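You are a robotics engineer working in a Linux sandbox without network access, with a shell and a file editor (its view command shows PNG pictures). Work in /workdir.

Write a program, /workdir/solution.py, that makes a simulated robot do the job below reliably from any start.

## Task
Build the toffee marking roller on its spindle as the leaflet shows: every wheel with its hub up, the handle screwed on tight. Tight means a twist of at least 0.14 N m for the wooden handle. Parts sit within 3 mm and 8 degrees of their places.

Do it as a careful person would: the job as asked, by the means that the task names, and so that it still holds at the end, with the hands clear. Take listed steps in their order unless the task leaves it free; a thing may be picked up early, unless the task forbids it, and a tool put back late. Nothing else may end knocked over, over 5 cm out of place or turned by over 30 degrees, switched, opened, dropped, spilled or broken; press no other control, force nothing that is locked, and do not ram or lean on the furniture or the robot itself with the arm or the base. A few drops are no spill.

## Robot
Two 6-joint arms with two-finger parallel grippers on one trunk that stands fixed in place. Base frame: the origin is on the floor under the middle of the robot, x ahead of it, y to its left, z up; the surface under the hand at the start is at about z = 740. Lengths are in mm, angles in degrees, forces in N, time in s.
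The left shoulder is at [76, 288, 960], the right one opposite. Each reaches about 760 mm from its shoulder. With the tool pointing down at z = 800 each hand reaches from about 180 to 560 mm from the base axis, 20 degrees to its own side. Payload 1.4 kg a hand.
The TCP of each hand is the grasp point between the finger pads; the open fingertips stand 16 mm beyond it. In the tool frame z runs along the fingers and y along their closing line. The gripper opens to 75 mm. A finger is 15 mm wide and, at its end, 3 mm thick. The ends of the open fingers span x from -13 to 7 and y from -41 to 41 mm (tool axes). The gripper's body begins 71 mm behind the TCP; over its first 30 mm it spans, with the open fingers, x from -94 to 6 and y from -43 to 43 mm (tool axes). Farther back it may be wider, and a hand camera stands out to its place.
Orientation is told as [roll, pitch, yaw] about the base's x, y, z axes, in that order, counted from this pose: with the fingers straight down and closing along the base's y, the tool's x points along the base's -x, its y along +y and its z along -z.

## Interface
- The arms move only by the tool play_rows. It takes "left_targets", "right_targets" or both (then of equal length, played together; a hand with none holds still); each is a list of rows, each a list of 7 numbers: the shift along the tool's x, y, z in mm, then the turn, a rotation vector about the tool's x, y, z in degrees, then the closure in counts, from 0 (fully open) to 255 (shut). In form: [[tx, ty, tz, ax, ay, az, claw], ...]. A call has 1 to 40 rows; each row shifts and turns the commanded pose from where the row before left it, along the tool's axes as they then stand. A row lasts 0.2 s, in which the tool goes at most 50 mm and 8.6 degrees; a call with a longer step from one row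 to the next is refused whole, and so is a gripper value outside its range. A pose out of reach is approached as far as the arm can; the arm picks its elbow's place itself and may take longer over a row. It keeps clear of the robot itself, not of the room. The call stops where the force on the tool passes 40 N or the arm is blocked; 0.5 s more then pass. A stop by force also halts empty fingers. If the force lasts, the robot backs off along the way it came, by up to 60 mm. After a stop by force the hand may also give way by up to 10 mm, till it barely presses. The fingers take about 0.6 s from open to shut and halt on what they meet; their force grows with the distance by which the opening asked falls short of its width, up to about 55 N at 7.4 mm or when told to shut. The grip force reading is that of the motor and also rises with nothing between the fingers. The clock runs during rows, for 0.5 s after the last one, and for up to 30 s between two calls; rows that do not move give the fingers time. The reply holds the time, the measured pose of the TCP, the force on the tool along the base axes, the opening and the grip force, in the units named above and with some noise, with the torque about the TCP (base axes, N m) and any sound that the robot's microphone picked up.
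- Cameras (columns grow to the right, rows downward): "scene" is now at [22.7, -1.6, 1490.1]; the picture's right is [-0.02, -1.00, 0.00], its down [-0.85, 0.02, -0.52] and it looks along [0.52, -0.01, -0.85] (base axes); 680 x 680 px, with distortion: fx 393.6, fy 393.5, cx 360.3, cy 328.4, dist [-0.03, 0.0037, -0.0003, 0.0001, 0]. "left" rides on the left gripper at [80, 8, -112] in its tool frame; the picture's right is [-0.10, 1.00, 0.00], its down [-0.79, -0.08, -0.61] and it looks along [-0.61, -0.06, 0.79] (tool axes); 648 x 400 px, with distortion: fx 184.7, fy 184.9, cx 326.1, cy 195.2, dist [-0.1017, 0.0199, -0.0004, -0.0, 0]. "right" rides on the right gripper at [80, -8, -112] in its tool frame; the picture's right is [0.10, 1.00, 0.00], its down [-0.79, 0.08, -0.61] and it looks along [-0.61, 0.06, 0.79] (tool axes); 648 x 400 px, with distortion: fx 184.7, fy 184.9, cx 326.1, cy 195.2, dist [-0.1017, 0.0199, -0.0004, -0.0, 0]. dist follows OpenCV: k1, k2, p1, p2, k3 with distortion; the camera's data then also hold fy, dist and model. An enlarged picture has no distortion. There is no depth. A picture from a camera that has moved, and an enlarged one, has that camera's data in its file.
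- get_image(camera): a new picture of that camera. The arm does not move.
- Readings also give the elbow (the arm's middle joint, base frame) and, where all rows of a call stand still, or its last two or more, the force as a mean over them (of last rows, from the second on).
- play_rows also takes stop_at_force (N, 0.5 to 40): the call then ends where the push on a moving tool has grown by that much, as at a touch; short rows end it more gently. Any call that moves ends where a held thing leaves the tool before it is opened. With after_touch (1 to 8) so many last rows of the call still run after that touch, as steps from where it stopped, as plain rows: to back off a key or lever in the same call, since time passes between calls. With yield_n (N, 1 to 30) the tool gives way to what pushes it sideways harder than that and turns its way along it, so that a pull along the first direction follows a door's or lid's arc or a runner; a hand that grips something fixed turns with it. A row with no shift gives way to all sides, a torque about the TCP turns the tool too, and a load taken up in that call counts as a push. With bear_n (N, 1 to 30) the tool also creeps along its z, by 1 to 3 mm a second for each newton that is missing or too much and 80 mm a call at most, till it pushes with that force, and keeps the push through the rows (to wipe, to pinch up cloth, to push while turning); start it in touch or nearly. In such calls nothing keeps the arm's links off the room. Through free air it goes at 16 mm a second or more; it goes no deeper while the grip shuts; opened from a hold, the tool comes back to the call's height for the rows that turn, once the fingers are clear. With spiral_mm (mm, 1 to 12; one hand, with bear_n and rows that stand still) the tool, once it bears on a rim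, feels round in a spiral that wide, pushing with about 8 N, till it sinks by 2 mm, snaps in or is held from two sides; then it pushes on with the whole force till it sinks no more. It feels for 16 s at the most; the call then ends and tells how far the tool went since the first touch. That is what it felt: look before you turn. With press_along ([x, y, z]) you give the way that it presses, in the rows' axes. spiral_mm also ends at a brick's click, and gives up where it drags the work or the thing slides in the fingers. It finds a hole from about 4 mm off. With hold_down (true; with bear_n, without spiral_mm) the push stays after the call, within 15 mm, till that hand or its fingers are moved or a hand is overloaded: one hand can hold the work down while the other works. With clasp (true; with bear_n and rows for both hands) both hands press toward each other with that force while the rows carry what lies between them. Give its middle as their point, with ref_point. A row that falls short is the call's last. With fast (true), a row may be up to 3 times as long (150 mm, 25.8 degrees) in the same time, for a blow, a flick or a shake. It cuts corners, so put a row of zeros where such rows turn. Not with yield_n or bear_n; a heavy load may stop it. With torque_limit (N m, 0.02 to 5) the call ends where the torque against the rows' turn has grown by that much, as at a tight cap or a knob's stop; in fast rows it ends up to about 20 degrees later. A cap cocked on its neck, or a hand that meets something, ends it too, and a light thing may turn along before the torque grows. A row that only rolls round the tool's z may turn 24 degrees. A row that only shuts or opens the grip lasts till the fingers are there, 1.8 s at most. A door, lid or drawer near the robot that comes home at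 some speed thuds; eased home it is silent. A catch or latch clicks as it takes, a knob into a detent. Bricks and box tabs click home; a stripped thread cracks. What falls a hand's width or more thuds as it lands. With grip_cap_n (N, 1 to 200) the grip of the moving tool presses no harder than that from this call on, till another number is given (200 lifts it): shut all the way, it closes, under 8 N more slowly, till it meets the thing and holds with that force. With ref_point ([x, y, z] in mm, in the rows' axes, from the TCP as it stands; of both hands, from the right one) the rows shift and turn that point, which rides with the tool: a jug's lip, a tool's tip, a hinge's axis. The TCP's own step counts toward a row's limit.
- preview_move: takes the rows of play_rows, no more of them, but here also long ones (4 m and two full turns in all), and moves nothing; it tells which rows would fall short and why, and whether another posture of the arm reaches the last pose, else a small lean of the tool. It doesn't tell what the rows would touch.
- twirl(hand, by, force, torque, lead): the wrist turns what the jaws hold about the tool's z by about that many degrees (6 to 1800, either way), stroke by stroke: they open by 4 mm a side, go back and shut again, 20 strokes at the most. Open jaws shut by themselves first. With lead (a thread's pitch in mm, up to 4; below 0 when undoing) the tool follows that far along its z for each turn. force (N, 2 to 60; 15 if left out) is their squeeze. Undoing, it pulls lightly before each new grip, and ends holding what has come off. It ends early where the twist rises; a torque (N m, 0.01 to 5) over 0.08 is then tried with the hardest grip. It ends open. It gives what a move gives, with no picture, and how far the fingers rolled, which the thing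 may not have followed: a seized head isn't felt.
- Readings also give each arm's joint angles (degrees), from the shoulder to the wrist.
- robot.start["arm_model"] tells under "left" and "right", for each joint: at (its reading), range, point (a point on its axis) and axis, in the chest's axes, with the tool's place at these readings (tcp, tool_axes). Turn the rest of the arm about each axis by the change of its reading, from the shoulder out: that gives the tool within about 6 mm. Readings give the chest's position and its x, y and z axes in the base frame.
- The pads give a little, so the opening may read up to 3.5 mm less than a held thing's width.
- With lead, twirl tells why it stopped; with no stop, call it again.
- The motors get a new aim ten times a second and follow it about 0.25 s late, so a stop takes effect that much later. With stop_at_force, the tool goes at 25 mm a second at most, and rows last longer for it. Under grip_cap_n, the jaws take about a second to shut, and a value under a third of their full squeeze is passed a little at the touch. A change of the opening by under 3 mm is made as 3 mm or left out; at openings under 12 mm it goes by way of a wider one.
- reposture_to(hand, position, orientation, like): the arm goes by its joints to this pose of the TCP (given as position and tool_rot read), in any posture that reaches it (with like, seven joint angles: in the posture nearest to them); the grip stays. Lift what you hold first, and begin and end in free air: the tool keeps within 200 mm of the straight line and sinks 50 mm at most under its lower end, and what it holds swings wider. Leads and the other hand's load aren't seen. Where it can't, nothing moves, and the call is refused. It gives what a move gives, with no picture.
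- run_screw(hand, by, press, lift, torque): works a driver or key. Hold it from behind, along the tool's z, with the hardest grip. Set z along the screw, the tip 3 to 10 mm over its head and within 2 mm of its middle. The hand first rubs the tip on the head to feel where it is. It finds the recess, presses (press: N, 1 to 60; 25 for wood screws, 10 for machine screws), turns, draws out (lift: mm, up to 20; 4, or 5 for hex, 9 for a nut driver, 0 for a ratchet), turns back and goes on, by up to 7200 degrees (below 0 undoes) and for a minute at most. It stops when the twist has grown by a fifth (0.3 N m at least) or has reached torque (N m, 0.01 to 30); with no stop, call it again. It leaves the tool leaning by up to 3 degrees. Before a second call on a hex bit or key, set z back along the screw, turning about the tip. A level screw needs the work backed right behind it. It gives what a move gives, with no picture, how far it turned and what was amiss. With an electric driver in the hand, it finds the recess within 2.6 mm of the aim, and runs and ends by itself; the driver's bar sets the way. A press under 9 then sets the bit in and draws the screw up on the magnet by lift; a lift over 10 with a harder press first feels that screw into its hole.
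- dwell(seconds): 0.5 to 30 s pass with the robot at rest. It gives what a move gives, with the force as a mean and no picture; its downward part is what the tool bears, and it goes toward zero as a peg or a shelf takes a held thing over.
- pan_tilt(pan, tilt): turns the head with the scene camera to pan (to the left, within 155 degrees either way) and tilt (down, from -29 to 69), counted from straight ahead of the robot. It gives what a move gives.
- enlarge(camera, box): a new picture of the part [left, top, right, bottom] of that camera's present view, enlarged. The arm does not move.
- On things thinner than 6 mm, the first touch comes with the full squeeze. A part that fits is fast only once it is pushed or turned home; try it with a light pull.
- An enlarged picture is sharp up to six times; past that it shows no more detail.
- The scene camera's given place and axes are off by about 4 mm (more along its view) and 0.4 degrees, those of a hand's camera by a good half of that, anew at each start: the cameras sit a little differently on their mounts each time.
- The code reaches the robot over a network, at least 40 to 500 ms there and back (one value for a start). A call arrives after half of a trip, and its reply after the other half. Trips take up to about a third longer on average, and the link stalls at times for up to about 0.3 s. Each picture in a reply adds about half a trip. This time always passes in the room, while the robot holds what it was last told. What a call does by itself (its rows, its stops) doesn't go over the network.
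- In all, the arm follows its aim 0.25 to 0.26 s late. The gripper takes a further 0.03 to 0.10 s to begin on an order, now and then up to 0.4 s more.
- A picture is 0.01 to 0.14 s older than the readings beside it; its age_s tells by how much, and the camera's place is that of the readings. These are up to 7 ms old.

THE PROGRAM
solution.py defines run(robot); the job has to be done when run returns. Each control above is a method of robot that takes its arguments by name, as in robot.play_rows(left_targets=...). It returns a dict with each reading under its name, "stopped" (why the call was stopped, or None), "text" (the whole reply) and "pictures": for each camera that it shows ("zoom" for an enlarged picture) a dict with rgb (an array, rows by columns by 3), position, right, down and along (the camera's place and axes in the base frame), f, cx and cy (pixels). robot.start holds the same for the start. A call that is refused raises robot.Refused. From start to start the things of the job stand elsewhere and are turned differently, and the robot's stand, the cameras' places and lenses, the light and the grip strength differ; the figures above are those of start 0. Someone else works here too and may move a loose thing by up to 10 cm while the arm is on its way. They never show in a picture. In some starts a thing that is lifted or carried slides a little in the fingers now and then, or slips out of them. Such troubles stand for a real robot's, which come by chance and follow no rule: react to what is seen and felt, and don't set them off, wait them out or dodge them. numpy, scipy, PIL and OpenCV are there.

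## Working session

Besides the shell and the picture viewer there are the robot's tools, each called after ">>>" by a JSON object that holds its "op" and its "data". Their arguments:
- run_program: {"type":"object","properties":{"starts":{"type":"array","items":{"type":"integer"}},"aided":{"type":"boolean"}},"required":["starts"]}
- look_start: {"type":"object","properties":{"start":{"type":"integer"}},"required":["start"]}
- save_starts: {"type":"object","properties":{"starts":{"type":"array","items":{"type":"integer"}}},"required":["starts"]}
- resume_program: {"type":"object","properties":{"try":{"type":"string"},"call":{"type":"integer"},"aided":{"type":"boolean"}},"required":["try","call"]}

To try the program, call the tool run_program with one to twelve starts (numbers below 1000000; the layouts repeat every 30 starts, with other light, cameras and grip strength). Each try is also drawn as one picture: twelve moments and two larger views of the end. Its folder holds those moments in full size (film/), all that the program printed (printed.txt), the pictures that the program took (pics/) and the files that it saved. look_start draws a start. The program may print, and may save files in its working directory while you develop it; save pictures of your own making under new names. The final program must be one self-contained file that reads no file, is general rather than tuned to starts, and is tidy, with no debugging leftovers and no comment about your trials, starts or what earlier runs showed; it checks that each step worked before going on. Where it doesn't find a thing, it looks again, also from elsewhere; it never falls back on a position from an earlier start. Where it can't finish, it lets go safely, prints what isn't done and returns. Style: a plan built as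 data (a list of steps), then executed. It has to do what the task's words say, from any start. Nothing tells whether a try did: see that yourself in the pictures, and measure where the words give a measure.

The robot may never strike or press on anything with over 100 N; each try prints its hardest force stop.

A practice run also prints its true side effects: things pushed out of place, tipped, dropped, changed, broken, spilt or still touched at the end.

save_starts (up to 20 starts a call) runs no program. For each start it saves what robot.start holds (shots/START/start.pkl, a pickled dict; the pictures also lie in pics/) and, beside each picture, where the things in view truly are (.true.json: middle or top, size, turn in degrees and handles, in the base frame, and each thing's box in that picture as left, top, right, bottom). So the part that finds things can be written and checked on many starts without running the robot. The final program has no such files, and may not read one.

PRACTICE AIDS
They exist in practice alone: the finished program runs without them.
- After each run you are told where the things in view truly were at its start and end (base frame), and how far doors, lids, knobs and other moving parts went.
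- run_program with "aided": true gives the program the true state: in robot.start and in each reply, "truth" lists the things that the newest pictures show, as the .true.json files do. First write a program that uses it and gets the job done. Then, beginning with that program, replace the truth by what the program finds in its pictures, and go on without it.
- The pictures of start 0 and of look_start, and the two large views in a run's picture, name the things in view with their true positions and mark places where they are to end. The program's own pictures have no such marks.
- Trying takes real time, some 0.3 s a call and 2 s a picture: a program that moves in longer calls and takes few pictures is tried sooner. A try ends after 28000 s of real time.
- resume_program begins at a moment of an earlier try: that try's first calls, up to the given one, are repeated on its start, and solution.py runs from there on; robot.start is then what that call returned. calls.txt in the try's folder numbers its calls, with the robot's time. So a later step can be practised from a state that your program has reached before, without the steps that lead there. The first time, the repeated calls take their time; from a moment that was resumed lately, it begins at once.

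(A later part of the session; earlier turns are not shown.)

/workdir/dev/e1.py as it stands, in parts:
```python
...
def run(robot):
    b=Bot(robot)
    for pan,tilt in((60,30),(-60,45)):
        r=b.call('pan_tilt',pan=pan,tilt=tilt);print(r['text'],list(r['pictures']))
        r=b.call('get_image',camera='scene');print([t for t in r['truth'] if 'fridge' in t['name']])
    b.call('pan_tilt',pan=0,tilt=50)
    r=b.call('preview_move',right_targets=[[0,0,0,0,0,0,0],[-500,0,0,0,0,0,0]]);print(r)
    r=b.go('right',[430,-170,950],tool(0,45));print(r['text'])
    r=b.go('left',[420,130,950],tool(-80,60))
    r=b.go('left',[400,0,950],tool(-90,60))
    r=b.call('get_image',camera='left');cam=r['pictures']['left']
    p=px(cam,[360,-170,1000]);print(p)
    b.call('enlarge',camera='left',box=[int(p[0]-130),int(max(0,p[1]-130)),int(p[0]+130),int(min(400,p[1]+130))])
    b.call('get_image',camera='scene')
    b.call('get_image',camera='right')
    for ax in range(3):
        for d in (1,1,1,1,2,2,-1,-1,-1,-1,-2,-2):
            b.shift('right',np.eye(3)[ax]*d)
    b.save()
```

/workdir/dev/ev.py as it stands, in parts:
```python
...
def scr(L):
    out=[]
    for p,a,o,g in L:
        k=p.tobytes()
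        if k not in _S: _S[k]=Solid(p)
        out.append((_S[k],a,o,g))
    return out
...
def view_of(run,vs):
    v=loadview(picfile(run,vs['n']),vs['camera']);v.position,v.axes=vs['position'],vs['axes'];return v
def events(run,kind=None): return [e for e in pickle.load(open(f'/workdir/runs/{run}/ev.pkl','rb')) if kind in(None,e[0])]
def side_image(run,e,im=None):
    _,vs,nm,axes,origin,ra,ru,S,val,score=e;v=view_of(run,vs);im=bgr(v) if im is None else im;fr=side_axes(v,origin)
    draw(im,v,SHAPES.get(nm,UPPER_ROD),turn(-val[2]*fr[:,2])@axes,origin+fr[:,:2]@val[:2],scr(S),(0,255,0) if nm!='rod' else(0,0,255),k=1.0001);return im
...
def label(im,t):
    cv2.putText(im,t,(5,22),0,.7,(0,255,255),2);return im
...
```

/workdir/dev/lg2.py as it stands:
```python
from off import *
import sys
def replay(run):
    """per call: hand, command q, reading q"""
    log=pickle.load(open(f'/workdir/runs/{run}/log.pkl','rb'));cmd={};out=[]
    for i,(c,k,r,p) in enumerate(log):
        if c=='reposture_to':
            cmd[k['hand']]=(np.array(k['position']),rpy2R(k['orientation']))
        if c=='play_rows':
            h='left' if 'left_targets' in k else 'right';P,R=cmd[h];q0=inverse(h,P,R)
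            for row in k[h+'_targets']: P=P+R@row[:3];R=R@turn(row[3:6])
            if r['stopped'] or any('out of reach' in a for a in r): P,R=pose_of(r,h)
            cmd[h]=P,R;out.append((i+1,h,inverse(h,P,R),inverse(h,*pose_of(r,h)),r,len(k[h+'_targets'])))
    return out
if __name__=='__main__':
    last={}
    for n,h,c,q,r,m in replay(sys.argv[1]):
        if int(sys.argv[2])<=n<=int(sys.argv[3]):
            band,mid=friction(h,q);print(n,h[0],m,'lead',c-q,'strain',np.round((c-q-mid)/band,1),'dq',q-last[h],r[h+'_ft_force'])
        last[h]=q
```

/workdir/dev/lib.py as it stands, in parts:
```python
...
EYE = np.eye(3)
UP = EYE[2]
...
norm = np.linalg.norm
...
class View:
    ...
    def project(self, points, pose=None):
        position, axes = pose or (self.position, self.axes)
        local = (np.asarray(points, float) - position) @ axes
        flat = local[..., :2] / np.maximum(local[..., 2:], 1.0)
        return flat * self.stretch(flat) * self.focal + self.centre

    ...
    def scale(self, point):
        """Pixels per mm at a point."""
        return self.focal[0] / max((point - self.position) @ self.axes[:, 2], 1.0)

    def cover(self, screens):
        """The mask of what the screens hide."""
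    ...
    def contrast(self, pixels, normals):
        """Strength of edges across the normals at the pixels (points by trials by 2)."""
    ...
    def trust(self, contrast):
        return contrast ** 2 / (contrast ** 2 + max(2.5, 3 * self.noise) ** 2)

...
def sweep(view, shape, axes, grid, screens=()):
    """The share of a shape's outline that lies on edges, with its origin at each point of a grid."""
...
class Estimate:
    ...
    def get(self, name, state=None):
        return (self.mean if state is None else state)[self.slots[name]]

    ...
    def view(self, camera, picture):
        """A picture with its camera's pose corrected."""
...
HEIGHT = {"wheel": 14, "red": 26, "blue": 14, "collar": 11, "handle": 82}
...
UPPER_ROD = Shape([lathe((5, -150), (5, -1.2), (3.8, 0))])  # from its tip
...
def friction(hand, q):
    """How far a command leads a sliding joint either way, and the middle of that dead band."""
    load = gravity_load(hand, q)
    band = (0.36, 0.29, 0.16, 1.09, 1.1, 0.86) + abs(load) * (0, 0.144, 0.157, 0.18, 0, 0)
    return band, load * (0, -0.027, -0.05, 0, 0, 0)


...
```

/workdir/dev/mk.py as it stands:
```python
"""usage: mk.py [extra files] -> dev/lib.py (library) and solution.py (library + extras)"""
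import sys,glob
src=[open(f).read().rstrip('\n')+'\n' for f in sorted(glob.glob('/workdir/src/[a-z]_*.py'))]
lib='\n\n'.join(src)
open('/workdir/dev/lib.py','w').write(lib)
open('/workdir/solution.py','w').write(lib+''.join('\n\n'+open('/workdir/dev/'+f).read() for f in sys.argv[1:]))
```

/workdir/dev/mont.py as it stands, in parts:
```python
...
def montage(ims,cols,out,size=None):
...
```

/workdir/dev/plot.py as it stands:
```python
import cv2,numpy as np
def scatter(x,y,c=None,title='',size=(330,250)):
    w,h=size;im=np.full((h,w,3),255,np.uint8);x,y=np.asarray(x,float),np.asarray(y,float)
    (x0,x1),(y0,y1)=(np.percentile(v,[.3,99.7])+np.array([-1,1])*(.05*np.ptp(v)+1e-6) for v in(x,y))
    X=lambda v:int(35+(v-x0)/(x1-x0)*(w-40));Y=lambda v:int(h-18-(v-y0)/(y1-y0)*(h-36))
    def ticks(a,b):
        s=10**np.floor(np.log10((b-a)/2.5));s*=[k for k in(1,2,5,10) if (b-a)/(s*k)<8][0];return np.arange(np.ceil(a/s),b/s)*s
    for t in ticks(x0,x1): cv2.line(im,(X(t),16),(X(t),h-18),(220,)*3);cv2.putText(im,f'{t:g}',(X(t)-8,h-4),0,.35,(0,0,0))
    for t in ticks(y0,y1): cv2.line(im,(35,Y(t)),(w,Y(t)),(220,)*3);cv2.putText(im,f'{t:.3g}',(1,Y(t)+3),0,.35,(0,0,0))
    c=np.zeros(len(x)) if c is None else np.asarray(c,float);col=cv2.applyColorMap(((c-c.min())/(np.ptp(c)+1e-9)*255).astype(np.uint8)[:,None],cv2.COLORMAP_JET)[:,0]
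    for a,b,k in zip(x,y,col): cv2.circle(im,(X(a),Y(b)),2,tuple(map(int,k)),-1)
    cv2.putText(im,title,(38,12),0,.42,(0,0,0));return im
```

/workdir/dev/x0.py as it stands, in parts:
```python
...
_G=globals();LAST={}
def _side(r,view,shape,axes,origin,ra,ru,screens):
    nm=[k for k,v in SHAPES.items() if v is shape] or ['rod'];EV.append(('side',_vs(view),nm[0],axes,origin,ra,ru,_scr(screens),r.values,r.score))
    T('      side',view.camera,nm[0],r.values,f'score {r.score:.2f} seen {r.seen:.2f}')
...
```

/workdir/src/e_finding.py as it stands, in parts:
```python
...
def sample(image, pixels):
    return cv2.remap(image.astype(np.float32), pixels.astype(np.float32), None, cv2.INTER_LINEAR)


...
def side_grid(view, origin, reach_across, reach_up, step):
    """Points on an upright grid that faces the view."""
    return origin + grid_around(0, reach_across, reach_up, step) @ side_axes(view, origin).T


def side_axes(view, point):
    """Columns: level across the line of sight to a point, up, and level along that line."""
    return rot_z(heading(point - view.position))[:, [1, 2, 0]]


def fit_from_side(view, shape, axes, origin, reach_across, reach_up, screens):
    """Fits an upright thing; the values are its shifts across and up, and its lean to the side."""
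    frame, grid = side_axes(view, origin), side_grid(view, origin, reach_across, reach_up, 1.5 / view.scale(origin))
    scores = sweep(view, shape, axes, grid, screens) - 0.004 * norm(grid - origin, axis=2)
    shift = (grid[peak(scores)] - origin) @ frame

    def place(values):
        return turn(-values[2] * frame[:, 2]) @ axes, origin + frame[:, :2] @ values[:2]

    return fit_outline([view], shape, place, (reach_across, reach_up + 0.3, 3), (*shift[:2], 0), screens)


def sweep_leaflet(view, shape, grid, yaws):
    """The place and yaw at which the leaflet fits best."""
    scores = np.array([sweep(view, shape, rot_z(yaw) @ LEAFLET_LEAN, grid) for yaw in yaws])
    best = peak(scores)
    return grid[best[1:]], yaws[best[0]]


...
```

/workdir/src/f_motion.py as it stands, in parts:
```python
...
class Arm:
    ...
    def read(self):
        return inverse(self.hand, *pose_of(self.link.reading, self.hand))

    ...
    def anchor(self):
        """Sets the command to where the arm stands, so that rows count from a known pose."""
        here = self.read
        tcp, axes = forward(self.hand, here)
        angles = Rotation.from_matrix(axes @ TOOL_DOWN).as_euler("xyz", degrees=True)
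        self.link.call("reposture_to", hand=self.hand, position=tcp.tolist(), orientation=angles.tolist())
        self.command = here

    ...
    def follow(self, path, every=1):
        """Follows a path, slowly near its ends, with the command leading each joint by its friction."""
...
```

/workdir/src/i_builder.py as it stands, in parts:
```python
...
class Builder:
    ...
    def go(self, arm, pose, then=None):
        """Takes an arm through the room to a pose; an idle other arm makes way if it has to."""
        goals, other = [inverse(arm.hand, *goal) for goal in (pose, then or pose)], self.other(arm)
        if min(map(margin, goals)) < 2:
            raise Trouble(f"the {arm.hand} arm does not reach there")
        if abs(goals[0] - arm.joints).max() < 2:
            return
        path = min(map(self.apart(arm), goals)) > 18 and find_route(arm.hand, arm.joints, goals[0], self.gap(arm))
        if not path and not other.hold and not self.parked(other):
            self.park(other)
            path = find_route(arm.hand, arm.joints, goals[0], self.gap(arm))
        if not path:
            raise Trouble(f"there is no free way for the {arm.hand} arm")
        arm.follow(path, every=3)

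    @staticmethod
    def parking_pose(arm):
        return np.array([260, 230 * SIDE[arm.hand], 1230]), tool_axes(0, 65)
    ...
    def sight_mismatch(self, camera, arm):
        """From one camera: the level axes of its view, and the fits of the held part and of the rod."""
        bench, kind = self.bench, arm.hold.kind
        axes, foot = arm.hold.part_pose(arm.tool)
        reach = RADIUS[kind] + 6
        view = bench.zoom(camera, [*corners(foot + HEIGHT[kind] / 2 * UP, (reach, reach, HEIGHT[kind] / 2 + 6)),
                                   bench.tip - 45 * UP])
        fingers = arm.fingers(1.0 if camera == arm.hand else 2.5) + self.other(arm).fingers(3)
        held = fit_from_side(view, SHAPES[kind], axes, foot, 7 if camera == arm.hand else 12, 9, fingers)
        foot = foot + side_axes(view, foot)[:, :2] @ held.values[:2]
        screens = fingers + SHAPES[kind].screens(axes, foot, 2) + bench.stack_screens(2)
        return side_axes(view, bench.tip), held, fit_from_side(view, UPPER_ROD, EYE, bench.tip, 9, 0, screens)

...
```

View /workdir/pics/m.png

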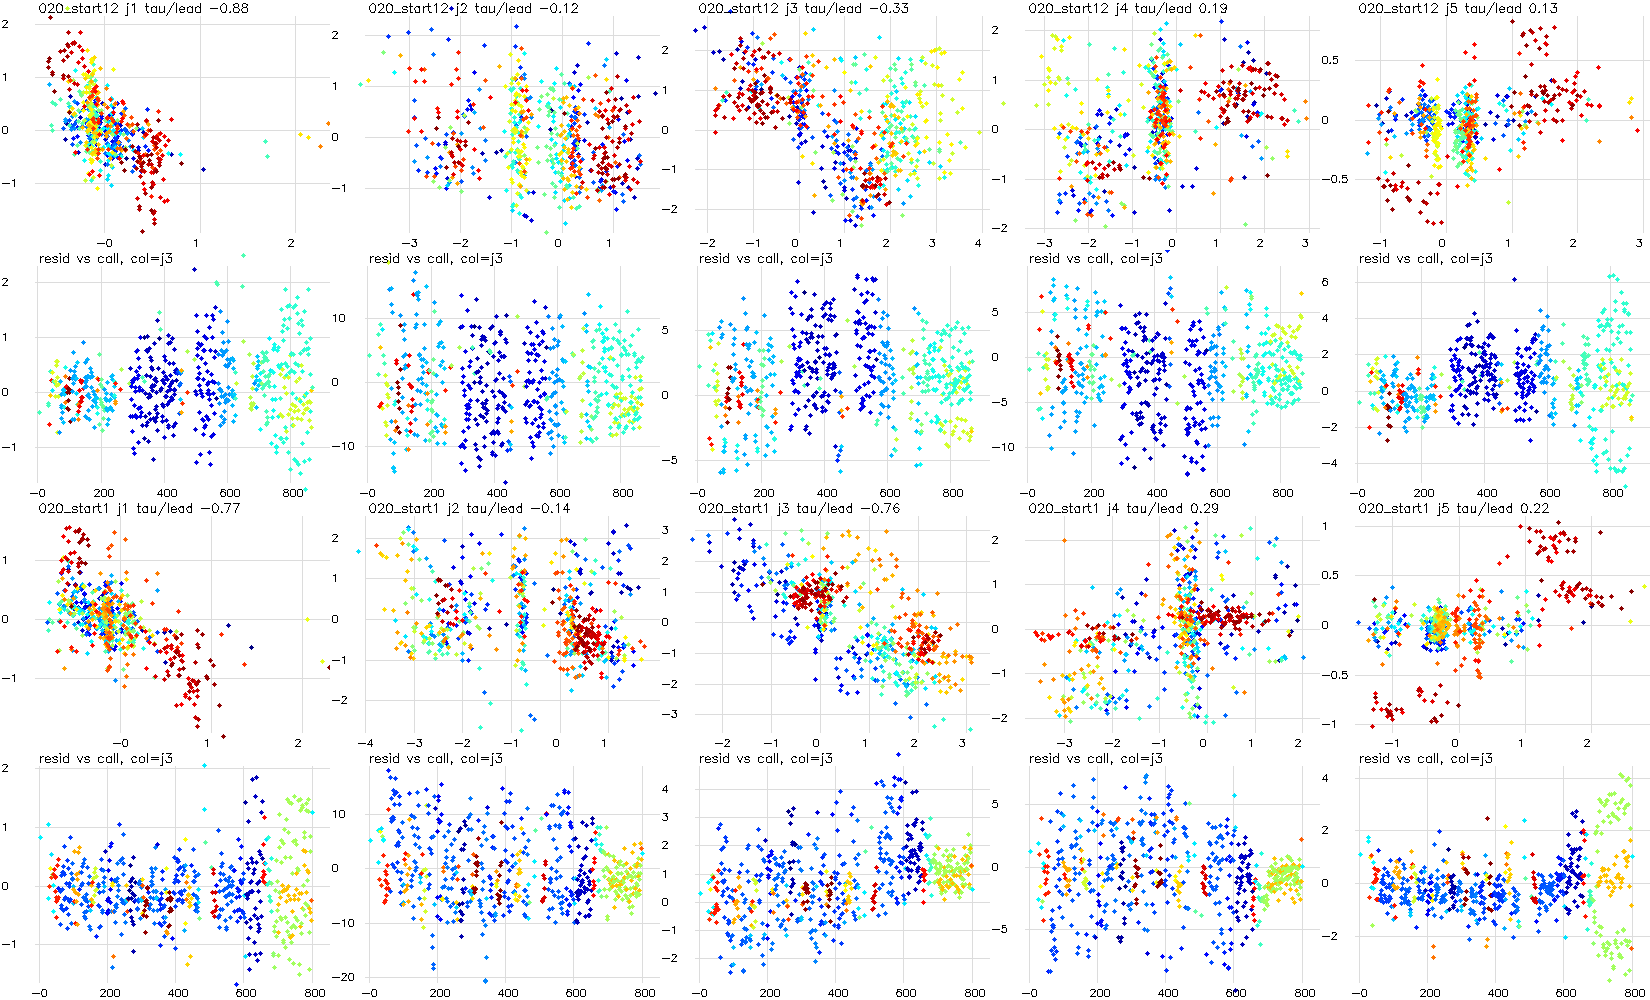

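```bash
cd /workdir/dev; cat > lg4.py <<'E'
from lg2 import *
from plot import *
def resid(run,hand):
    out=[];last=None
    for n,h,c,q,r,m in replay(run):
        if h!=hand or c is None: continue
        if last is not None:
            dq=q-last;band,mid=friction(h,q);res=c-q-mid-np.sign(dq)*band
            out.append((n,q,np.where((abs(dq)>.5)&(m>1)&(m<10),res,np.nan)))
        last=q
    return [np.array(x) for x in zip(*out)]
if __name__=='__main__':
    ims=[]
    for run in sys.argv[1:]:
        N,Q,R=resid(run,'right')
        for j in(1,2,3):
            k=~np.isnan(R[:,j]);ims.append(scatter(N[k],R[k,j],Q[k,2],f'{run} j{j+1} vs call'))
        for j in(2,3):
            k=~np.isnan(R[:,j]);ims.append(scatter(Q[k,2],R[k,j],N[k],f'j{j+1} vs j3'))
    montage(ims,5,'/workdir/pics/m.png')
E
python3 lg4.py 020_start12 020_start1 020_start7 020_start16
```

```text
(no output)
```

View /workdir/pics/m.png

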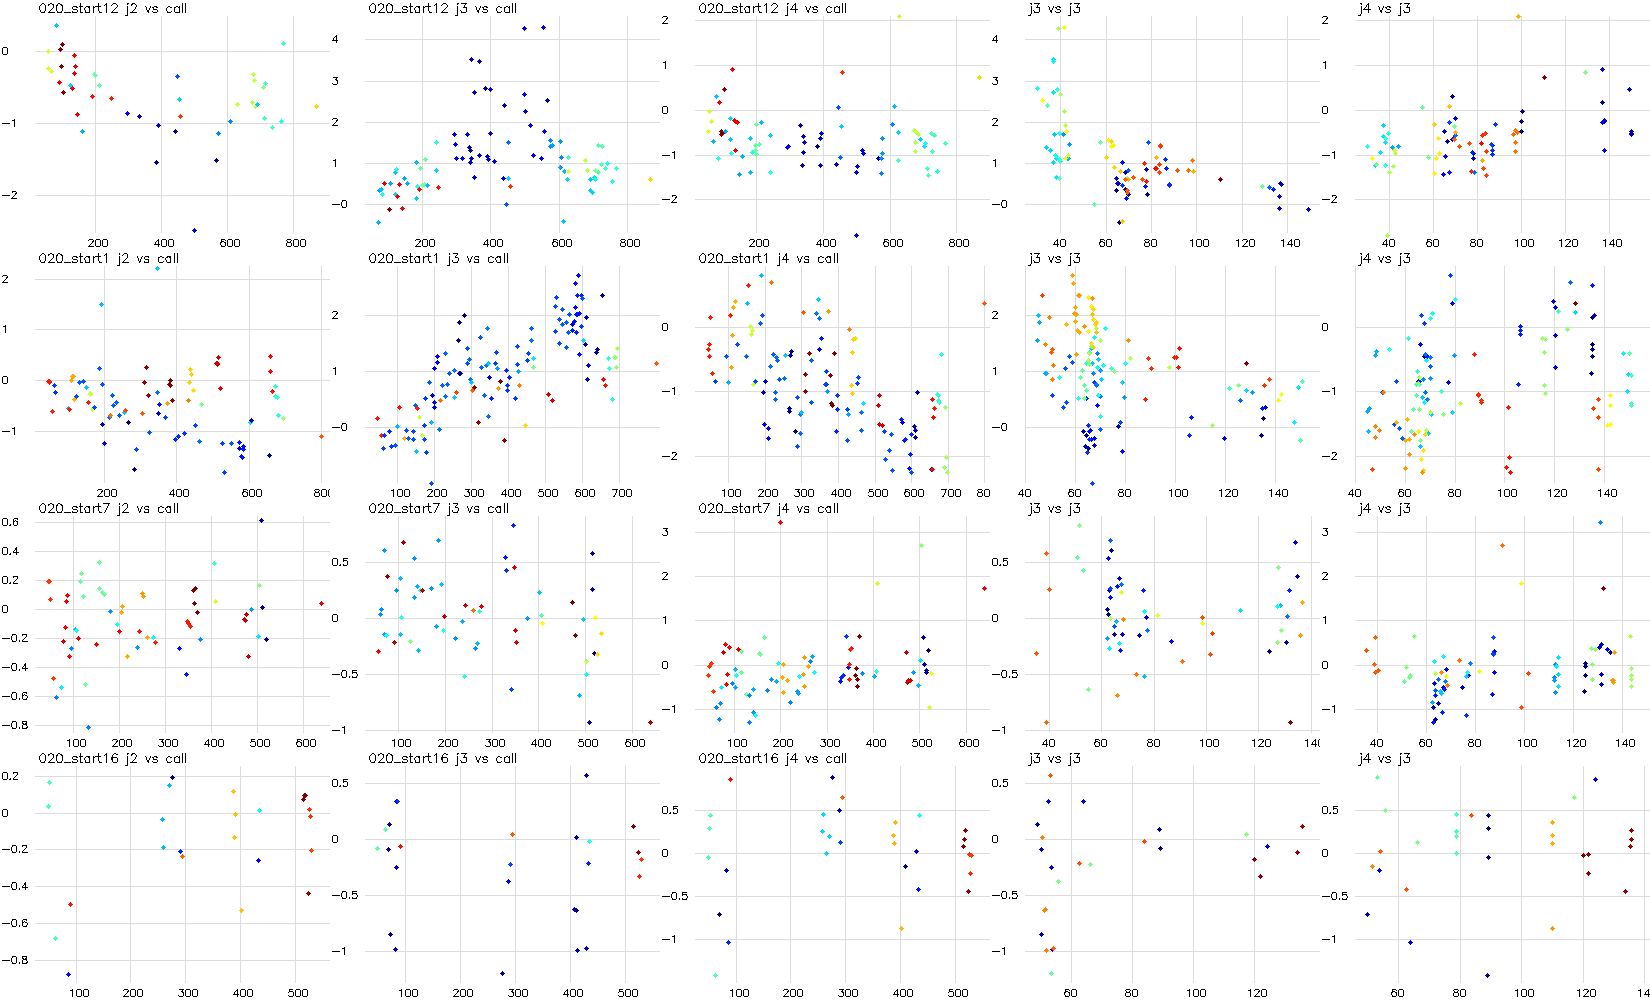

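```bash
cd /workdir/dev; python3 - <<'E'
from lg4 import *
import collections
for run in('020_start1','020_start12'):
    log=pickle.load(open(f'/workdir/runs/{run}/log.pkl','rb'))
    print(collections.Counter(k for l in log for k in l[2] if not k.startswith(('left_','right_'))))
    rep={n:(q,m) for n,h,c,q,r,m in replay(run)}
    for i,(c,k,r,p) in enumerate(log):
        if c=='play_rows' and 'right_targets' in k:
            m=len(k['right_targets']);dt=r['time']-log[i-1][2].get('time',0)
            if m>8 and (180<i<215 or 440<i<525 if run=='020_start1' else 100<i<300): print(i+1,m,f'{dt:.1f} extra {dt-.2*m:.1f}',rep[i+1][0],f'maxshift {max(norm(x[:3]) for x in k["right_targets"]):.0f} turn {max(norm(x[3:6]) for x in k["right_targets"]):.1f}')
N,Q,R=resid('020_start1','right')
print([(int(n),round(float(r),1)) for n,r in zip(N,R[:,2]) if not np.isnan(r) and (170<n<230 or 430<n<540)])
E
```

```text
Counter({'stopped': 801, 'truth': 801, 'time': 654, 'chest position': 654, 'chest axes': 654, 'head pan, tilt': 654, "right joints allow a turn about the tool's z of": 588, "left joints allow a turn about the tool's z of": 63, 'taken': 12, '3.87 times; it has an f, cx and cy of its own': 4, '5.05 times; it has an f, cx and cy of its own': 4, '5.09 times; it has an f, cx and cy of its own': 4, '5.07 times; it has an f, cx and cy of its own': 4, '5.04 times; it has an f, cx and cy of its own': 4, '4.43 times; it has an f, cx and cy of its own': 3, '5.11 times; it has an f, cx and cy of its own': 3, '3.90 times; it has an f, cx and cy of its own': 3, '5.22 times; it has an f, cx and cy of its own': 3, '3.38 times; it has an f, cx and cy of its own': 2, '3.41 times; it has an f, cx and cy of its own': 2, '4.22 times; it has an f, cx and cy of its own': 2, '5.12 times; it has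 an f, cx and cy of its own': 2, '5.31 times; it has an f, cx and cy of its own': 2, '5.16 times; it has an f, cx and cy of its own': 2, '5.08 times; it has an f, cx and cy of its own': 2, '5.33 times; it has an f, cx and cy of its own': 2, '4.72 times; it has an f, cx and cy of its own': 2, '4.47 times; it has an f, cx and cy of its own': 2, '5.30 times; it has an f, cx and cy of its own': 2, '5.13 times; it has an f, cx and cy of its own': 2, '5.26 times; it has an f, cx and cy of its own': 2, '4.60 times; it has an f, cx and cy of its own': 2, '5.03 times; it has an f, cx and cy of its own': 2, '3.86 times; it has an f, cx and cy of its own': 2, '5.34 times; it has an f, cx and cy of its own': 2, '4.48 times; it has an f, cx and cy of its own': 2, '5.46 times; it has an f, cx and cy of its own': 1, '3.89 times; it has an f, cx and cy of its own': 1, '3.40 times; it has an f, cx and cy of its own': 1, '3.58 times; it has an f, cx and cy of its own': 1, '1.62 times; it has an f, cx and cy of its own': 1, '3.54 times; it has an f, cx and cy of its own': 1, '1.60 times; it has an f, cx and cy of its own': 1, '4.23 times; it has an f, cx and cy of its own': 1, '3.48 times; it has an f, cx and cy of its own': 1, '4.88 times; it has an f, cx and cy of its own': 1, '5.21 times; it has an f, cx and cy of its own': 1, '4.90 times; it has an f, cx and cy of its own': 1, '5.38 times; it has an f, cx and cy of its own': 1, '3.16 times; it has an f, cx and cy of its own': 1, '4.21 times; it has an f, cx and cy of its own': 1, '3.91 times; it has an f, cx and cy of its own': 1, '3.23 times; it has an f, cx and cy of its own': 1, '3.79 times; it has an f, cx and cy of its own': 1, '4.29 times; it has an f, cx and cy of its own': 1, '4.05 times; it has an f, cx and cy of its own': 1,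 '5.14 times; it has an f, cx and cy of its own': 1, '5.17 times; it has an f, cx and cy of its own': 1, '5.35 times; it has an f, cx and cy of its own': 1, '3.60 times; it has an f, cx and cy of its own': 1, '4.87 times; it has an f, cx and cy of its own': 1, '5.23 times; it has an f, cx and cy of its own': 1, '3.13 times; it has an f, cx and cy of its own': 1, '3.83 times; it has an f, cx and cy of its own': 1, '4.32 times; it has an f, cx and cy of its own': 1, '4.53 times; it has an f, cx and cy of its own': 1, '4.82 times; it has an f, cx and cy of its own': 1, '3.64 times; it has an f, cx and cy of its own': 1, '4.95 times; it has an f, cx and cy of its own': 1, '4.91 times; it has an f, cx and cy of its own': 1, '3.71 times; it has an f, cx and cy of its own': 1, '4.98 times; it has an f, cx and cy of its own': 1, '5.15 times; it has an f, cx and cy of its own': 1, '3.27 times; it has an f, cx and cy of its own': 1, '3.81 times; it has an f, cx and cy of its own': 1, '4.42 times; it has an f, cx and cy of its own': 1, '4.28 times; it has an f, cx and cy of its own': 1, '4.33 times; it has an f, cx and cy of its own': 1, '4.38 times; it has an f, cx and cy of its own': 1, '4.97 times; it has an f, cx and cy of its own': 1, '5.36 times; it has an f, cx and cy of its own': 1, '3.30 times; it has an f, cx and cy of its own': 1, '4.52 times; it has an f, cx and cy of its own': 1, '3.99 times; it has an f, cx and cy of its own': 1, '5.10 times; it has an f, cx and cy of its own': 1, '3.95 times; it has an f, cx and cy of its own': 1, '3.77 times; it has an f, cx and cy of its own': 1, '4.31 times; it has an f, cx and cy of its own': 1, '4.64 times; it has an f, cx and cy of its own': 1, '4.59 times; it has an f, cx and cy of its own': 1, '4.12 times; it has an f, cx and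 cy of its own': 1, '5.32 times; it has an f, cx and cy of its own': 1, '4.02 times; it has an f, cx and cy of its own': 1, '4.04 times; it has an f, cx and cy of its own': 1, '3.96 times; it has an f, cx and cy of its own': 1, '3.42 times; it has an f, cx and cy of its own': 1, '3.03 times; it has an f, cx and cy of its own': 1, '2.75 times; it has an f, cx and cy of its own': 1, '2.56 times; it has an f, cx and cy of its own': 1, '1.48 times; it has an f, cx and cy of its own': 1, '3.11 times; it has an f, cx and cy of its own': 1, '1.66 times; it has an f, cx and cy of its own': 1, '2.68 times; it has an f, cx and cy of its own': 1})
194 9 2.4 extra 0.6 [ 24.37  34.87  50.78  55.25  73.87 -18.87] maxshift 6 turn 3.8
215 16 3.8 extra 0.6 [ 20.88  27.45 112.84 -19.91  65.49 -13.93] maxshift 36 turn 2.8
447 21 5.2 extra 1.0 [27.64 29.61 60.36 45.93 89.41 -1.33] maxshift 36 turn 7.9
469 9 2.4 extra 0.6 [27.56 11.88 97.7  26.24 88.52 -1.11] maxshift 18 turn 1.5
484 17 4.0 extra 0.6 [ 43.31 -29.97  82.7   71.36 128.74  20.86] maxshift 44 turn 5.0
487 15 3.6 extra 0.6 [ 11.29   7.41  94.15  27.83  49.59 -28.19] maxshift 40 turn 7.2
507 17 4.0 extra 0.6 [  2.82  19.19 141.84 -25.25  90.21  -1.63] maxshift 36 turn 6.5
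521 18 4.5 extra 0.9 [27.93 31.26 57.73 48.2  89.73 -1.37] maxshift 37 turn 7.5
Counter({'stopped': 869, 'truth': 869, 'time': 710, 'chest position': 710, 'chest axes': 710, 'head pan, tilt': 710, "right joints allow a turn about the tool's z of": 590, "left joints allow a turn about the tool's z of": 117, 'taken': 13, '5.03 times; it has an f, cx and cy of its own': 6, '3.37 times; it has an f, cx and cy of its own': 6, '5.08 times; it has an f, cx and cy of its own': 5, '5.04 times; it has an f, cx and cy of its own': 5, '5.35 times; it has an f, cx and cy of its own': 5, '5.34 times; it has an f, cx and cy of its own': 4, '5.33 times; it has an f, cx and cy of its own': 4, '4.26 times; it has an f, cx and cy of its own': 3, '5.07 times; it has an f, cx and cy of its own': 3, '5.09 times; it has an f, cx and cy of its own': 3, '5.46 times; it has an f, cx and cy of its own': 2, '3.33 times; it has an f, cx and cy of its own': 2, '5.28 times; it has an f, cx and cy of its own': 2, '4.82 times; it has an f, cx and cy of its own': 2, '3.56 times; it has an f, cx and cy of its own': 2, '1.60 times; it has an f, cx and cy of its own': 2, '4.04 times; it has an f, cx and cy of its own': 2, '4.48 times; it has an f, cx and cy of its own': 2, '3.95 times; it has an f, cx and cy of its own': 2, '5.01 times; it has an f, cx and cy of its own': 2, '4.22 times; it has an f, cx and cy of its own': 2, '5.21 times; it has an f, cx and cy of its own': 2, '5.27 times; it has an f, cx and cy of its own': 2, '3.08 times; it has an f, cx and cy of its own': 2, '4.31 times; it has an f, cx and cy of its own': 2, '5.24 times; it has an f, cx and cy of its own': 2, '4.54 times; it has an f, cx and cy of its own': 2, '4.49 times; it has an f, cx and cy of its own': 2, '5.23 times; it has an f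, cx and cy of its own': 2, '3.79 times; it has an f, cx and cy of its own': 2, '5.00 times; it has an f, cx and cy of its own': 2, '4.80 times; it has an f, cx and cy of its own': 2, '5.32 times; it has an f, cx and cy of its own': 2, '5.29 times; it has an f, cx and cy of its own': 2, '5.15 times; it has an f, cx and cy of its own': 2, '3.94 times; it has an f, cx and cy of its own': 2, '5.31 times; it has an f, cx and cy of its own': 2, '4.79 times; it has an f, cx and cy of its own': 2, '3.80 times; it has an f, cx and cy of its own': 1, '3.35 times; it has an f, cx and cy of its own': 1, '5.43 times; it has an f, cx and cy of its own': 1, '5.42 times; it has an f, cx and cy of its own': 1, '3.54 times; it has an f, cx and cy of its own': 1, '1.86 times; it has an f, cx and cy of its own': 1, '3.41 times; it has an f, cx and cy of its own': 1, '5.36 times; it has an f, cx and cy of its own': 1, '4.40 times; it has an f, cx and cy of its own': 1, '3.90 times; it has an f, cx and cy of its own': 1, '3.69 times; it has an f, cx and cy of its own': 1, '4.23 times; it has an f, cx and cy of its own': 1, '5.14 times; it has an f, cx and cy of its own': 1, '4.37 times; it has an f, cx and cy of its own': 1, '5.26 times; it has an f, cx and cy of its own': 1, '3.74 times; it has an f, cx and cy of its own': 1, '5.10 times; it has an f, cx and cy of its own': 1, '4.53 times; it has an f, cx and cy of its own': 1, '3.85 times; it has an f, cx and cy of its own': 1, '5.19 times; it has an f, cx and cy of its own': 1, '4.95 times; it has an f, cx and cy of its own': 1, '4.90 times; it has an f, cx and cy of its own': 1, '4.67 times; it has an f, cx and cy of its own': 1, '4.07 times; it has an f, cx and cy of its own': 1, '4.65 times; it has an f, cx and cy of its own': 1, '5.06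 times; it has an f, cx and cy of its own': 1, '5.22 times; it has an f, cx and cy of its own': 1, '3.78 times; it has an f, cx and cy of its own': 1, '3.98 times; it has an f, cx and cy of its own': 1, '3.44 times; it has an f, cx and cy of its own': 1, '4.08 times; it has an f, cx and cy of its own': 1, '3.99 times; it has an f, cx and cy of its own': 1, '5.12 times; it has an f, cx and cy of its own': 1, '4.33 times; it has an f, cx and cy of its own': 1, '4.98 times; it has an f, cx and cy of its own': 1, '4.76 times; it has an f, cx and cy of its own': 1, '5.13 times; it has an f, cx and cy of its own': 1, '3.51 times; it has an f, cx and cy of its own': 1, '3.02 times; it has an f, cx and cy of its own': 1, '2.76 times; it has an f, cx and cy of its own': 1, '1.71 times; it has an f, cx and cy of its own': 1, '2.98 times; it has an f, cx and cy of its own': 1, '1.85 times; it has an f, cx and cy of its own': 1, '3.14 times; it has an f, cx and cy of its own': 1, '1.88 times; it has an f, cx and cy of its own': 1, '3.17 times; it has an f, cx and cy of its own': 1})
104 21 5.5 extra 1.3 [27.5  27.62 62.94 44.08 88.84  1.62] maxshift 37 turn 5.8
127 17 4.2 extra 0.8 [ 27.46  28.48 120.17 -33.93  89.28   1.7 ] maxshift 36 turn 3.0
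129 9 2.6 extra 0.8 [ 27.33  14.01 136.61 -35.4   89.15   1.68] maxshift 29 turn 3.1
132 10 2.7 extra 0.7 [ 29.17  21.52 136.93 -24.59  89.21   1.64] maxshift 39 turn 6.6
144 22 5.5 extra 1.1 [27.44 28.86 61.74 45.64 88.88  1.76] maxshift 37 turn 7.4
189 16 4.0 extra 0.8 [ 27.52  24.39 118.25 -26.21  89.23   1.66] maxshift 35 turn 2.8
191 9 2.5 extra 0.7 [ 27.39   9.42 133.73 -27.1   89.28   1.31] maxshift 23 turn 1.8
194 15 4.0 extra 1.0 [41.37 49.39 85.93 -2.15 89.38  1.49] maxshift 36 turn 6.3
211 27 8.1 extra 2.7 [27.73 27.4  64.13 42.82 88.99  1.56] maxshift 38 turn 4.4
245 14 3.5 extra 0.7 [ 27.44  22.98 116.87 -24.43  88.98   1.61] maxshift 35 turn 2.9
247 9 2.6 extra 0.8 [ 27.3    7.83 131.99 -24.73  88.39   1.83] maxshift 28 turn 2.7
264 11 3.0 extra 0.8 [ 10.74   5.66  95.64  25.49  49.01 -24.96] maxshift 35 turn 7.2
292 16 4.1 extra 0.9 [ 18.07  72.53  37.44  32.47  72.1  -19.83] maxshift 46 turn 3.6
[(173, -0.2), (174, 0.0), (175, 0.5), (177, -0.4), (186, 0.8), (191, 0.1), (193, -1.0), (194, 0.6), (199, 1.1), (200, 0.4), (201, 0.4), (208, 1.3), (209, 1.2), (213, -0.0), (217, 0.5), (222, 0.8), (229, 1.3), (431, 0.8), (446, 0.0), (452, 1.2), (455, 1.3), (462, 1.8), (463, 1.6), (467, 1.2), (469, 1.1), (509, 0.6), (519, 0.5), (526, 1.7), (528, 2.2), (530, 2.3), (538, 1.5), (539, 1.9)]
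```

```bash
cd /workdir/src; python3 - <<'E'
def sub(f,a,b):
    s=open(f).read();assert a in s,(f,a);open(f,'w').write(s.replace(a,b,1))
sub('e_finding.py','''def fit_from_side(view, shape, axes, origin, reach_across, reach_up, screens):
    """Fits an upright thing; the values are its shifts across and up, and its lean to the side."""
    frame, grid = side_axes(view, origin), side_grid(view, origin, reach_across, reach_up, 1.5 / view.scale(origin))
    scores = sweep(view, shape, axes, grid, screens) - 0.004 * norm(grid - origin, axis=2)
''','''def fit_from_side(view, shape, axes, origin, reach_across, reach_up, screens, liking=lambda grid: 0):
    """Fits an upright thing; the values are its shifts across and up, and its lean to the side."""
    frame, grid = side_axes(view, origin), side_grid(view, origin, reach_across, reach_up, 1.5 / view.scale(origin))
    scores = sweep(view, shape, axes, grid, screens) - 0.004 * norm(grid - origin, axis=2) + liking(grid)
''')
sub('e_finding.py','''def sweep_leaflet(''','''def fit_rod(view, tip, screens):
    """Fits the top of the rod, which the stripes of its thread tell from the upright edges behind it."""
    frame, clear = side_axes(view, tip), ~view.cover(screens)
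    upward = view.project(tip) - view.project(tip - UP)

    def stripes(grid, across):
        patch = np.array([(x, z, 0) for x in across for z in np.arange(-17, -2, 0.4)]) @ frame.T
        pixels = view.project(grid + patch)
        weights = sample(clear, pixels) + 1e-3
        return (view.trust(view.contrast(pixels, upward[None] / norm(upward))) * weights).sum(1) / weights.sum(1)

    def liking(grid):
        return (stripes(grid, np.arange(-4, 4.1)) - stripes(grid, (-8, -7, -6, 6, 7, 8)))[:, None]

    return fit_from_side(view, UPPER_ROD, EYE, tip, 8, 0, screens, liking)


def sweep_leaflet(''')
sub('i_builder.py',"fit_from_side(view, UPPER_ROD, EYE, bench.tip, 9, 0, screens)","fit_rod(view, bench.tip, screens)")
sub('i_builder.py','''        arm.follow(path, every=3)

    @staticmethod''','''        arm.follow(path, every=3)
        arm.anchor()

    @staticmethod''')
sub('f_motion.py','''position=tcp.tolist(), orientation=angles.tolist())''','''position=tcp.tolist(), orientation=angles.tolist(),
                       like=list(self.link.reading[self.hand + "_joint angles"]))''')
E
cd ../dev; sed -i 's/def _side(r,view,shape,axes,origin,ra,ru,screens):/def _side(r,view,shape,axes,origin,ra,ru,screens,*_):/' x0.py; python3 mk.py x0.py
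cat > e9.py <<'E'
from ev import *
import sys
def pairs(run):
    log=pickle.load(open(f'/workdir/runs/{run}/log.pkl','rb'));E=events(run,'side')
    for a,b in zip(E,E[1:]):
        if b[2]=='rod' and a[1]['n']==b[1]['n']:
            T=log[a[1]['n']-1][2].get('truth') or [];k=a[2]
            c=[t for t in T if k in t['name'] and t['centre'][2]>1005];s=[t for t in T if 'spindle' in t['name']]
            yield a,b,(np.array(max(c,key=lambda t:t['centre'][2])['centre'])-s[0]['centre'] if c and s else None)
if __name__=='__main__':
  rows=[]
  for run in sys.argv[1:]:
    for a,b,t in pairs(run):
        v=view_of(run,a[1]);f=fit_rod(v,b[4],scr(b[7]));lat=side_axes(v,b[4])[:,0];own=norm(v.position-b[4])<200
        held=(a[4]+a[3][:,2]*HEIGHT[a[2]]/2*(a[2]!='handle')-b[4])@lat+a[8][0]
        e0,e1=(held-x-t@lat if t is not None else np.nan for x in(b[8][0],f.values[0]))
        rows.append((own,e0,e1,f.values[0],f.score,a[8][0],a[8][1],a[9],a[8][2]))
        if abs(e1)>1.3 or abs(e0-e1)>.7 or f.score<.45: print(run,a[1]['n'],a[2],'own' if own else 'watch',f'old {e0:.1f} ({b[9]:.2f}) new {e1:.1f} ({f.score:.2f}) rod {f.values[0]:.1f} held',a[8],f'{a[9]:.2f}')
  R=np.array(rows,float)
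  for o in(1,0):
    r=R[R[:,0]==o];print('own' if o else 'watch',len(r),'old,new,rod,score,held x,z,score,lean');print(np.nanmean(r[:,1:],0),np.nanstd(r[:,1:],0),np.nanmin(r[:,1:],0),np.nanmax(r[:,1:],0),sep='\n')
E
python3 e9.py 019_start0 020_start1 020_start7 020_start12 020_start16
```

```text
019_start0 466 handle own old 1.6 (0.44) new 1.6 (0.43) rod -2.3 held [ 1.57  2.7  -0.47] 0.64
020_start1 77 wheel watch old 7.9 (0.38) new 1.1 (0.30) rod -1.4 held [ 2.12 -1.13 -0.55] 0.54
020_start1 129 red watch old 7.4 (0.45) new 7.4 (0.45) rod -7.5 held [ 1.54 -2.17 -0.16] 0.80
020_start1 172 wheel watch old 7.0 (0.57) new 6.9 (0.57) rod -7.9 held [ 1.01  2.52 -0.23] 0.59
020_start1 180 wheel watch old 7.7 (0.58) new -0.2 (0.59) rod -0.6 held [ 0.95  0.62 -0.36] 0.49
020_start1 185 wheel watch old 7.6 (0.64) new -0.4 (0.64) rod -0.6 held [0.97 1.05 0.14] 0.56
020_start1 239 blue watch old -0.0 (0.52) new 2.3 (0.31) rod -1.2 held [ 3.14 -1.95  0.09] 0.81
020_start1 324 blue watch old 10.1 (0.51) new 0.1 (0.58) rod 1.0 held [ 3.89  0.95 -0.61] 0.86
020_start1 339 blue watch old 9.3 (0.58) new -0.4 (0.56) rod 0.6 held [ 3.25 -0.82 -0.09] 0.81
020_start1 403 wheel watch old 8.8 (0.36) new 1.6 (0.24) rod -0.6 held [ 4.36 -1.09 -1.08] 0.57
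020_start1 571 collar watch old 6.8 (0.35) new -0.4 (0.55) rod -0.2 held [ 1.7  -0.6  -0.64] 0.48
020_start1 686 handle watch old 1.2 (0.42) new 1.2 (0.41) rod 2.4 held [ 3.8   1.68 -0.82] 0.62
020_start1 694 handle watch old -0.5 (0.34) new 0.4 (0.35) rod 2.6 held [ 3.11  1.61 -0.17] 0.68
020_start7 524 handle own old 1.5 (0.43) new 1.5 (0.42) rod 1.1 held [ 0.05  0.95 -0.74] 0.65
020_start12 739 handle own old 2.3 (0.43) new 2.3 (0.43) rod -0.4 held [-0.94 -0.06 -0.92] 0.62
020_start16 453 collar watch old -0.5 (0.41) new -0.5 (0.41) rod -1.4 held [-0.27  1.96 -0.43] 0.70
020_start16 468 collar watch old -0.6 (0.41) new -0.6 (0.41) rod -1.4 held [-0.37 -1.18  0.86] 0.62
020_start16 501 collar watch old -0.5 (0.39) new -0.5 (0.39) rod -1.0 held [ 0.21 -1.18  0.1 ] 0.58
020_start16 565 handle own old 2.2 (0.48) new 2.2 (0.48) rod 2.9 held [ 0.15 -0.4  -0.73] 0.58
020_start16 572 handle own old 1.8 (0.45) new 1.8 (0.45) rod 2.6 held [ 0.63 -0.21 -0.92] 0.56
own 156 old,new,rod,score,held x,z,score,lean
[ 0.14  0.14 -0.82  0.79 -0.15  0.27  0.61 -0.2 ]
[0.54 0.54 1.97 0.11 0.71 0.59 0.1  0.46]
[-0.93 -0.93 -4.55  0.42 -1.35 -1.33  0.39 -1.45]
[2.35 2.35 3.78 0.93 1.72 2.7  0.88 1.09]
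watch 156 old,new,rod,score,held x,z,score,lean
[ 0.33 -0.02 -0.46  0.63 -0.1  -0.05  0.66  0.06]
[1.99 0.98 1.33 0.1  2.65 1.6  0.15 0.58]
[-1.09 -1.09 -7.95  0.24 -5.54 -4.2   0.39 -1.39]
[10.12  7.41  2.57  0.83  4.8   4.13  0.97  2.45]
```

```bash
cd /workdir/dev; cat > e10.py <<'E'
from e9 import *
from plot import scatter
import lib
ims=[]
for run,ns in(('020_start1',(77,129,172,239,403,686)),('020_start12',(739,)),('020_start16',(565,501))):
    for a,b,t in pairs(run):
        if a[1]['n'] in ns:
            v=view_of(run,a[1]);S=scr(b[7]);keep={}
            f0=lib.fit_from_side
            def spy(view,shape,axes,origin,ra,ru,screens,liking):
                g=side_grid(view,origin,ra,ru,.3);keep.update(x=((g-origin)@side_axes(view,origin))[:,0,0],s=sweep(view,shape,axes,g,screens)[:,0],l=liking(g)[:,0]);return f0(view,shape,axes,origin,ra,ru,screens,liking)
            lib.fit_from_side=spy;f=lib.fit_rod(v,b[4],S);lib.fit_from_side=f0
            im=side_image(run,b[:8]+(f.values,f.score));u=v.project(b[4]-5*UP).astype(int);im=im[max(u[1]-170,0):u[1]+110,max(u[0]-100,0):u[0]+100]
            ims+=[label(im.copy(),str(a[1]['n'])),scatter(np.r_[keep['x'],keep['x']],np.r_[keep['s'],keep['l']],np.r_[0*keep['s'],1+0*keep['s']],size=(270,280))]
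montage(ims,6,'/workdir/pics/m.png')
E
python3 e10.py
```

```text
(no output)
```

View /workdir/pics/m.png

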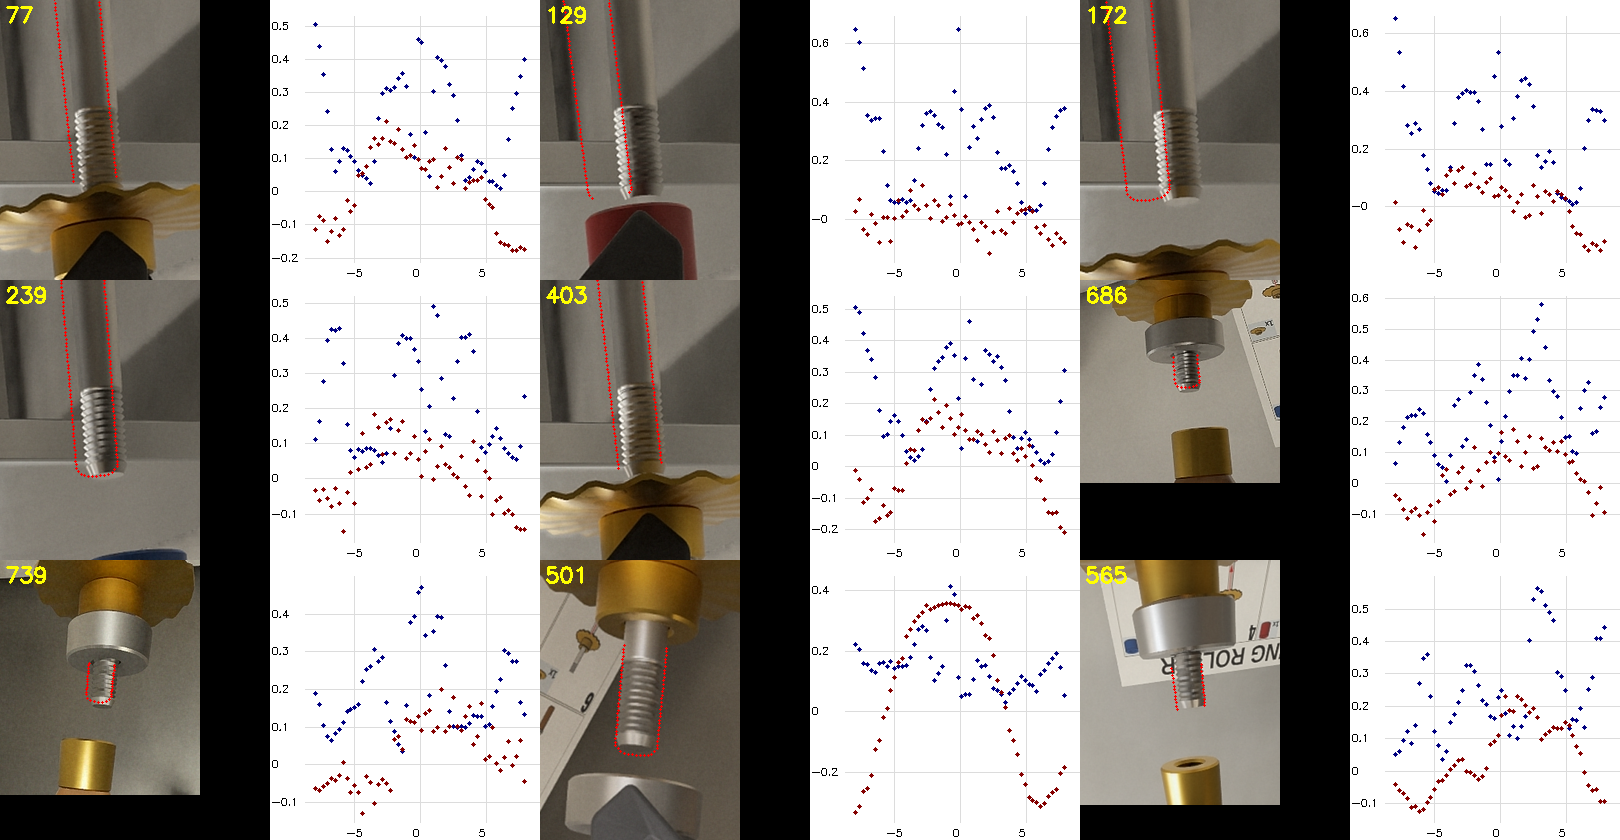

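```bash
cd /workdir/dev; cat > e11.py <<'E'
from e9 import *
from plot import scatter
def prof(view,tip,screens,pitch):
    grid=side_grid(view,tip-10*UP,18,8,.2);px=view.project(grid);z=grid[0,:,2]
    grey=sample(view.rgb.mean(2),px);w=sample(~view.cover(screens),px)*np.hanning(len(z)+8)[4:-4]+1e-6
    grey=grey-cv2.blur(grey,(15,1))
    return (grid[:,0]-tip)@side_axes(view,tip)[:,0],abs((grey*w)@np.exp(2j*np.pi*z/pitch))/w.sum(1)
ims=[]
for run,ns in(('020_start1',(77,129,172,171,239,403,686)),('020_start12',(739,)),('020_start16',(565,501)),('019_start0',(100,466))):
    for a,b,t in pairs(run):
        if a[1]['n'] in ns:
            v=view_of(run,a[1]);S=scr(b[7]);P=np.arange(1.1,2.2,.05);p=P[np.argmax([prof(v,b[4],S,p)[1].sum() for p in P])]
            x,A=prof(v,b[4],S,1.5);ims.append(scatter(x,np.log10(A+.02),title=f"{a[1]['n']} pitch {p:.2f} noise {(v.contrast(np.zeros((1,1,2)),np.ones((1,2))),v.noise)[1]:.2f}",size=(400,260)))
montage(ims,4,'/workdir/pics/m.png')
E
python3 e11.py
```

```text
(no output)
```

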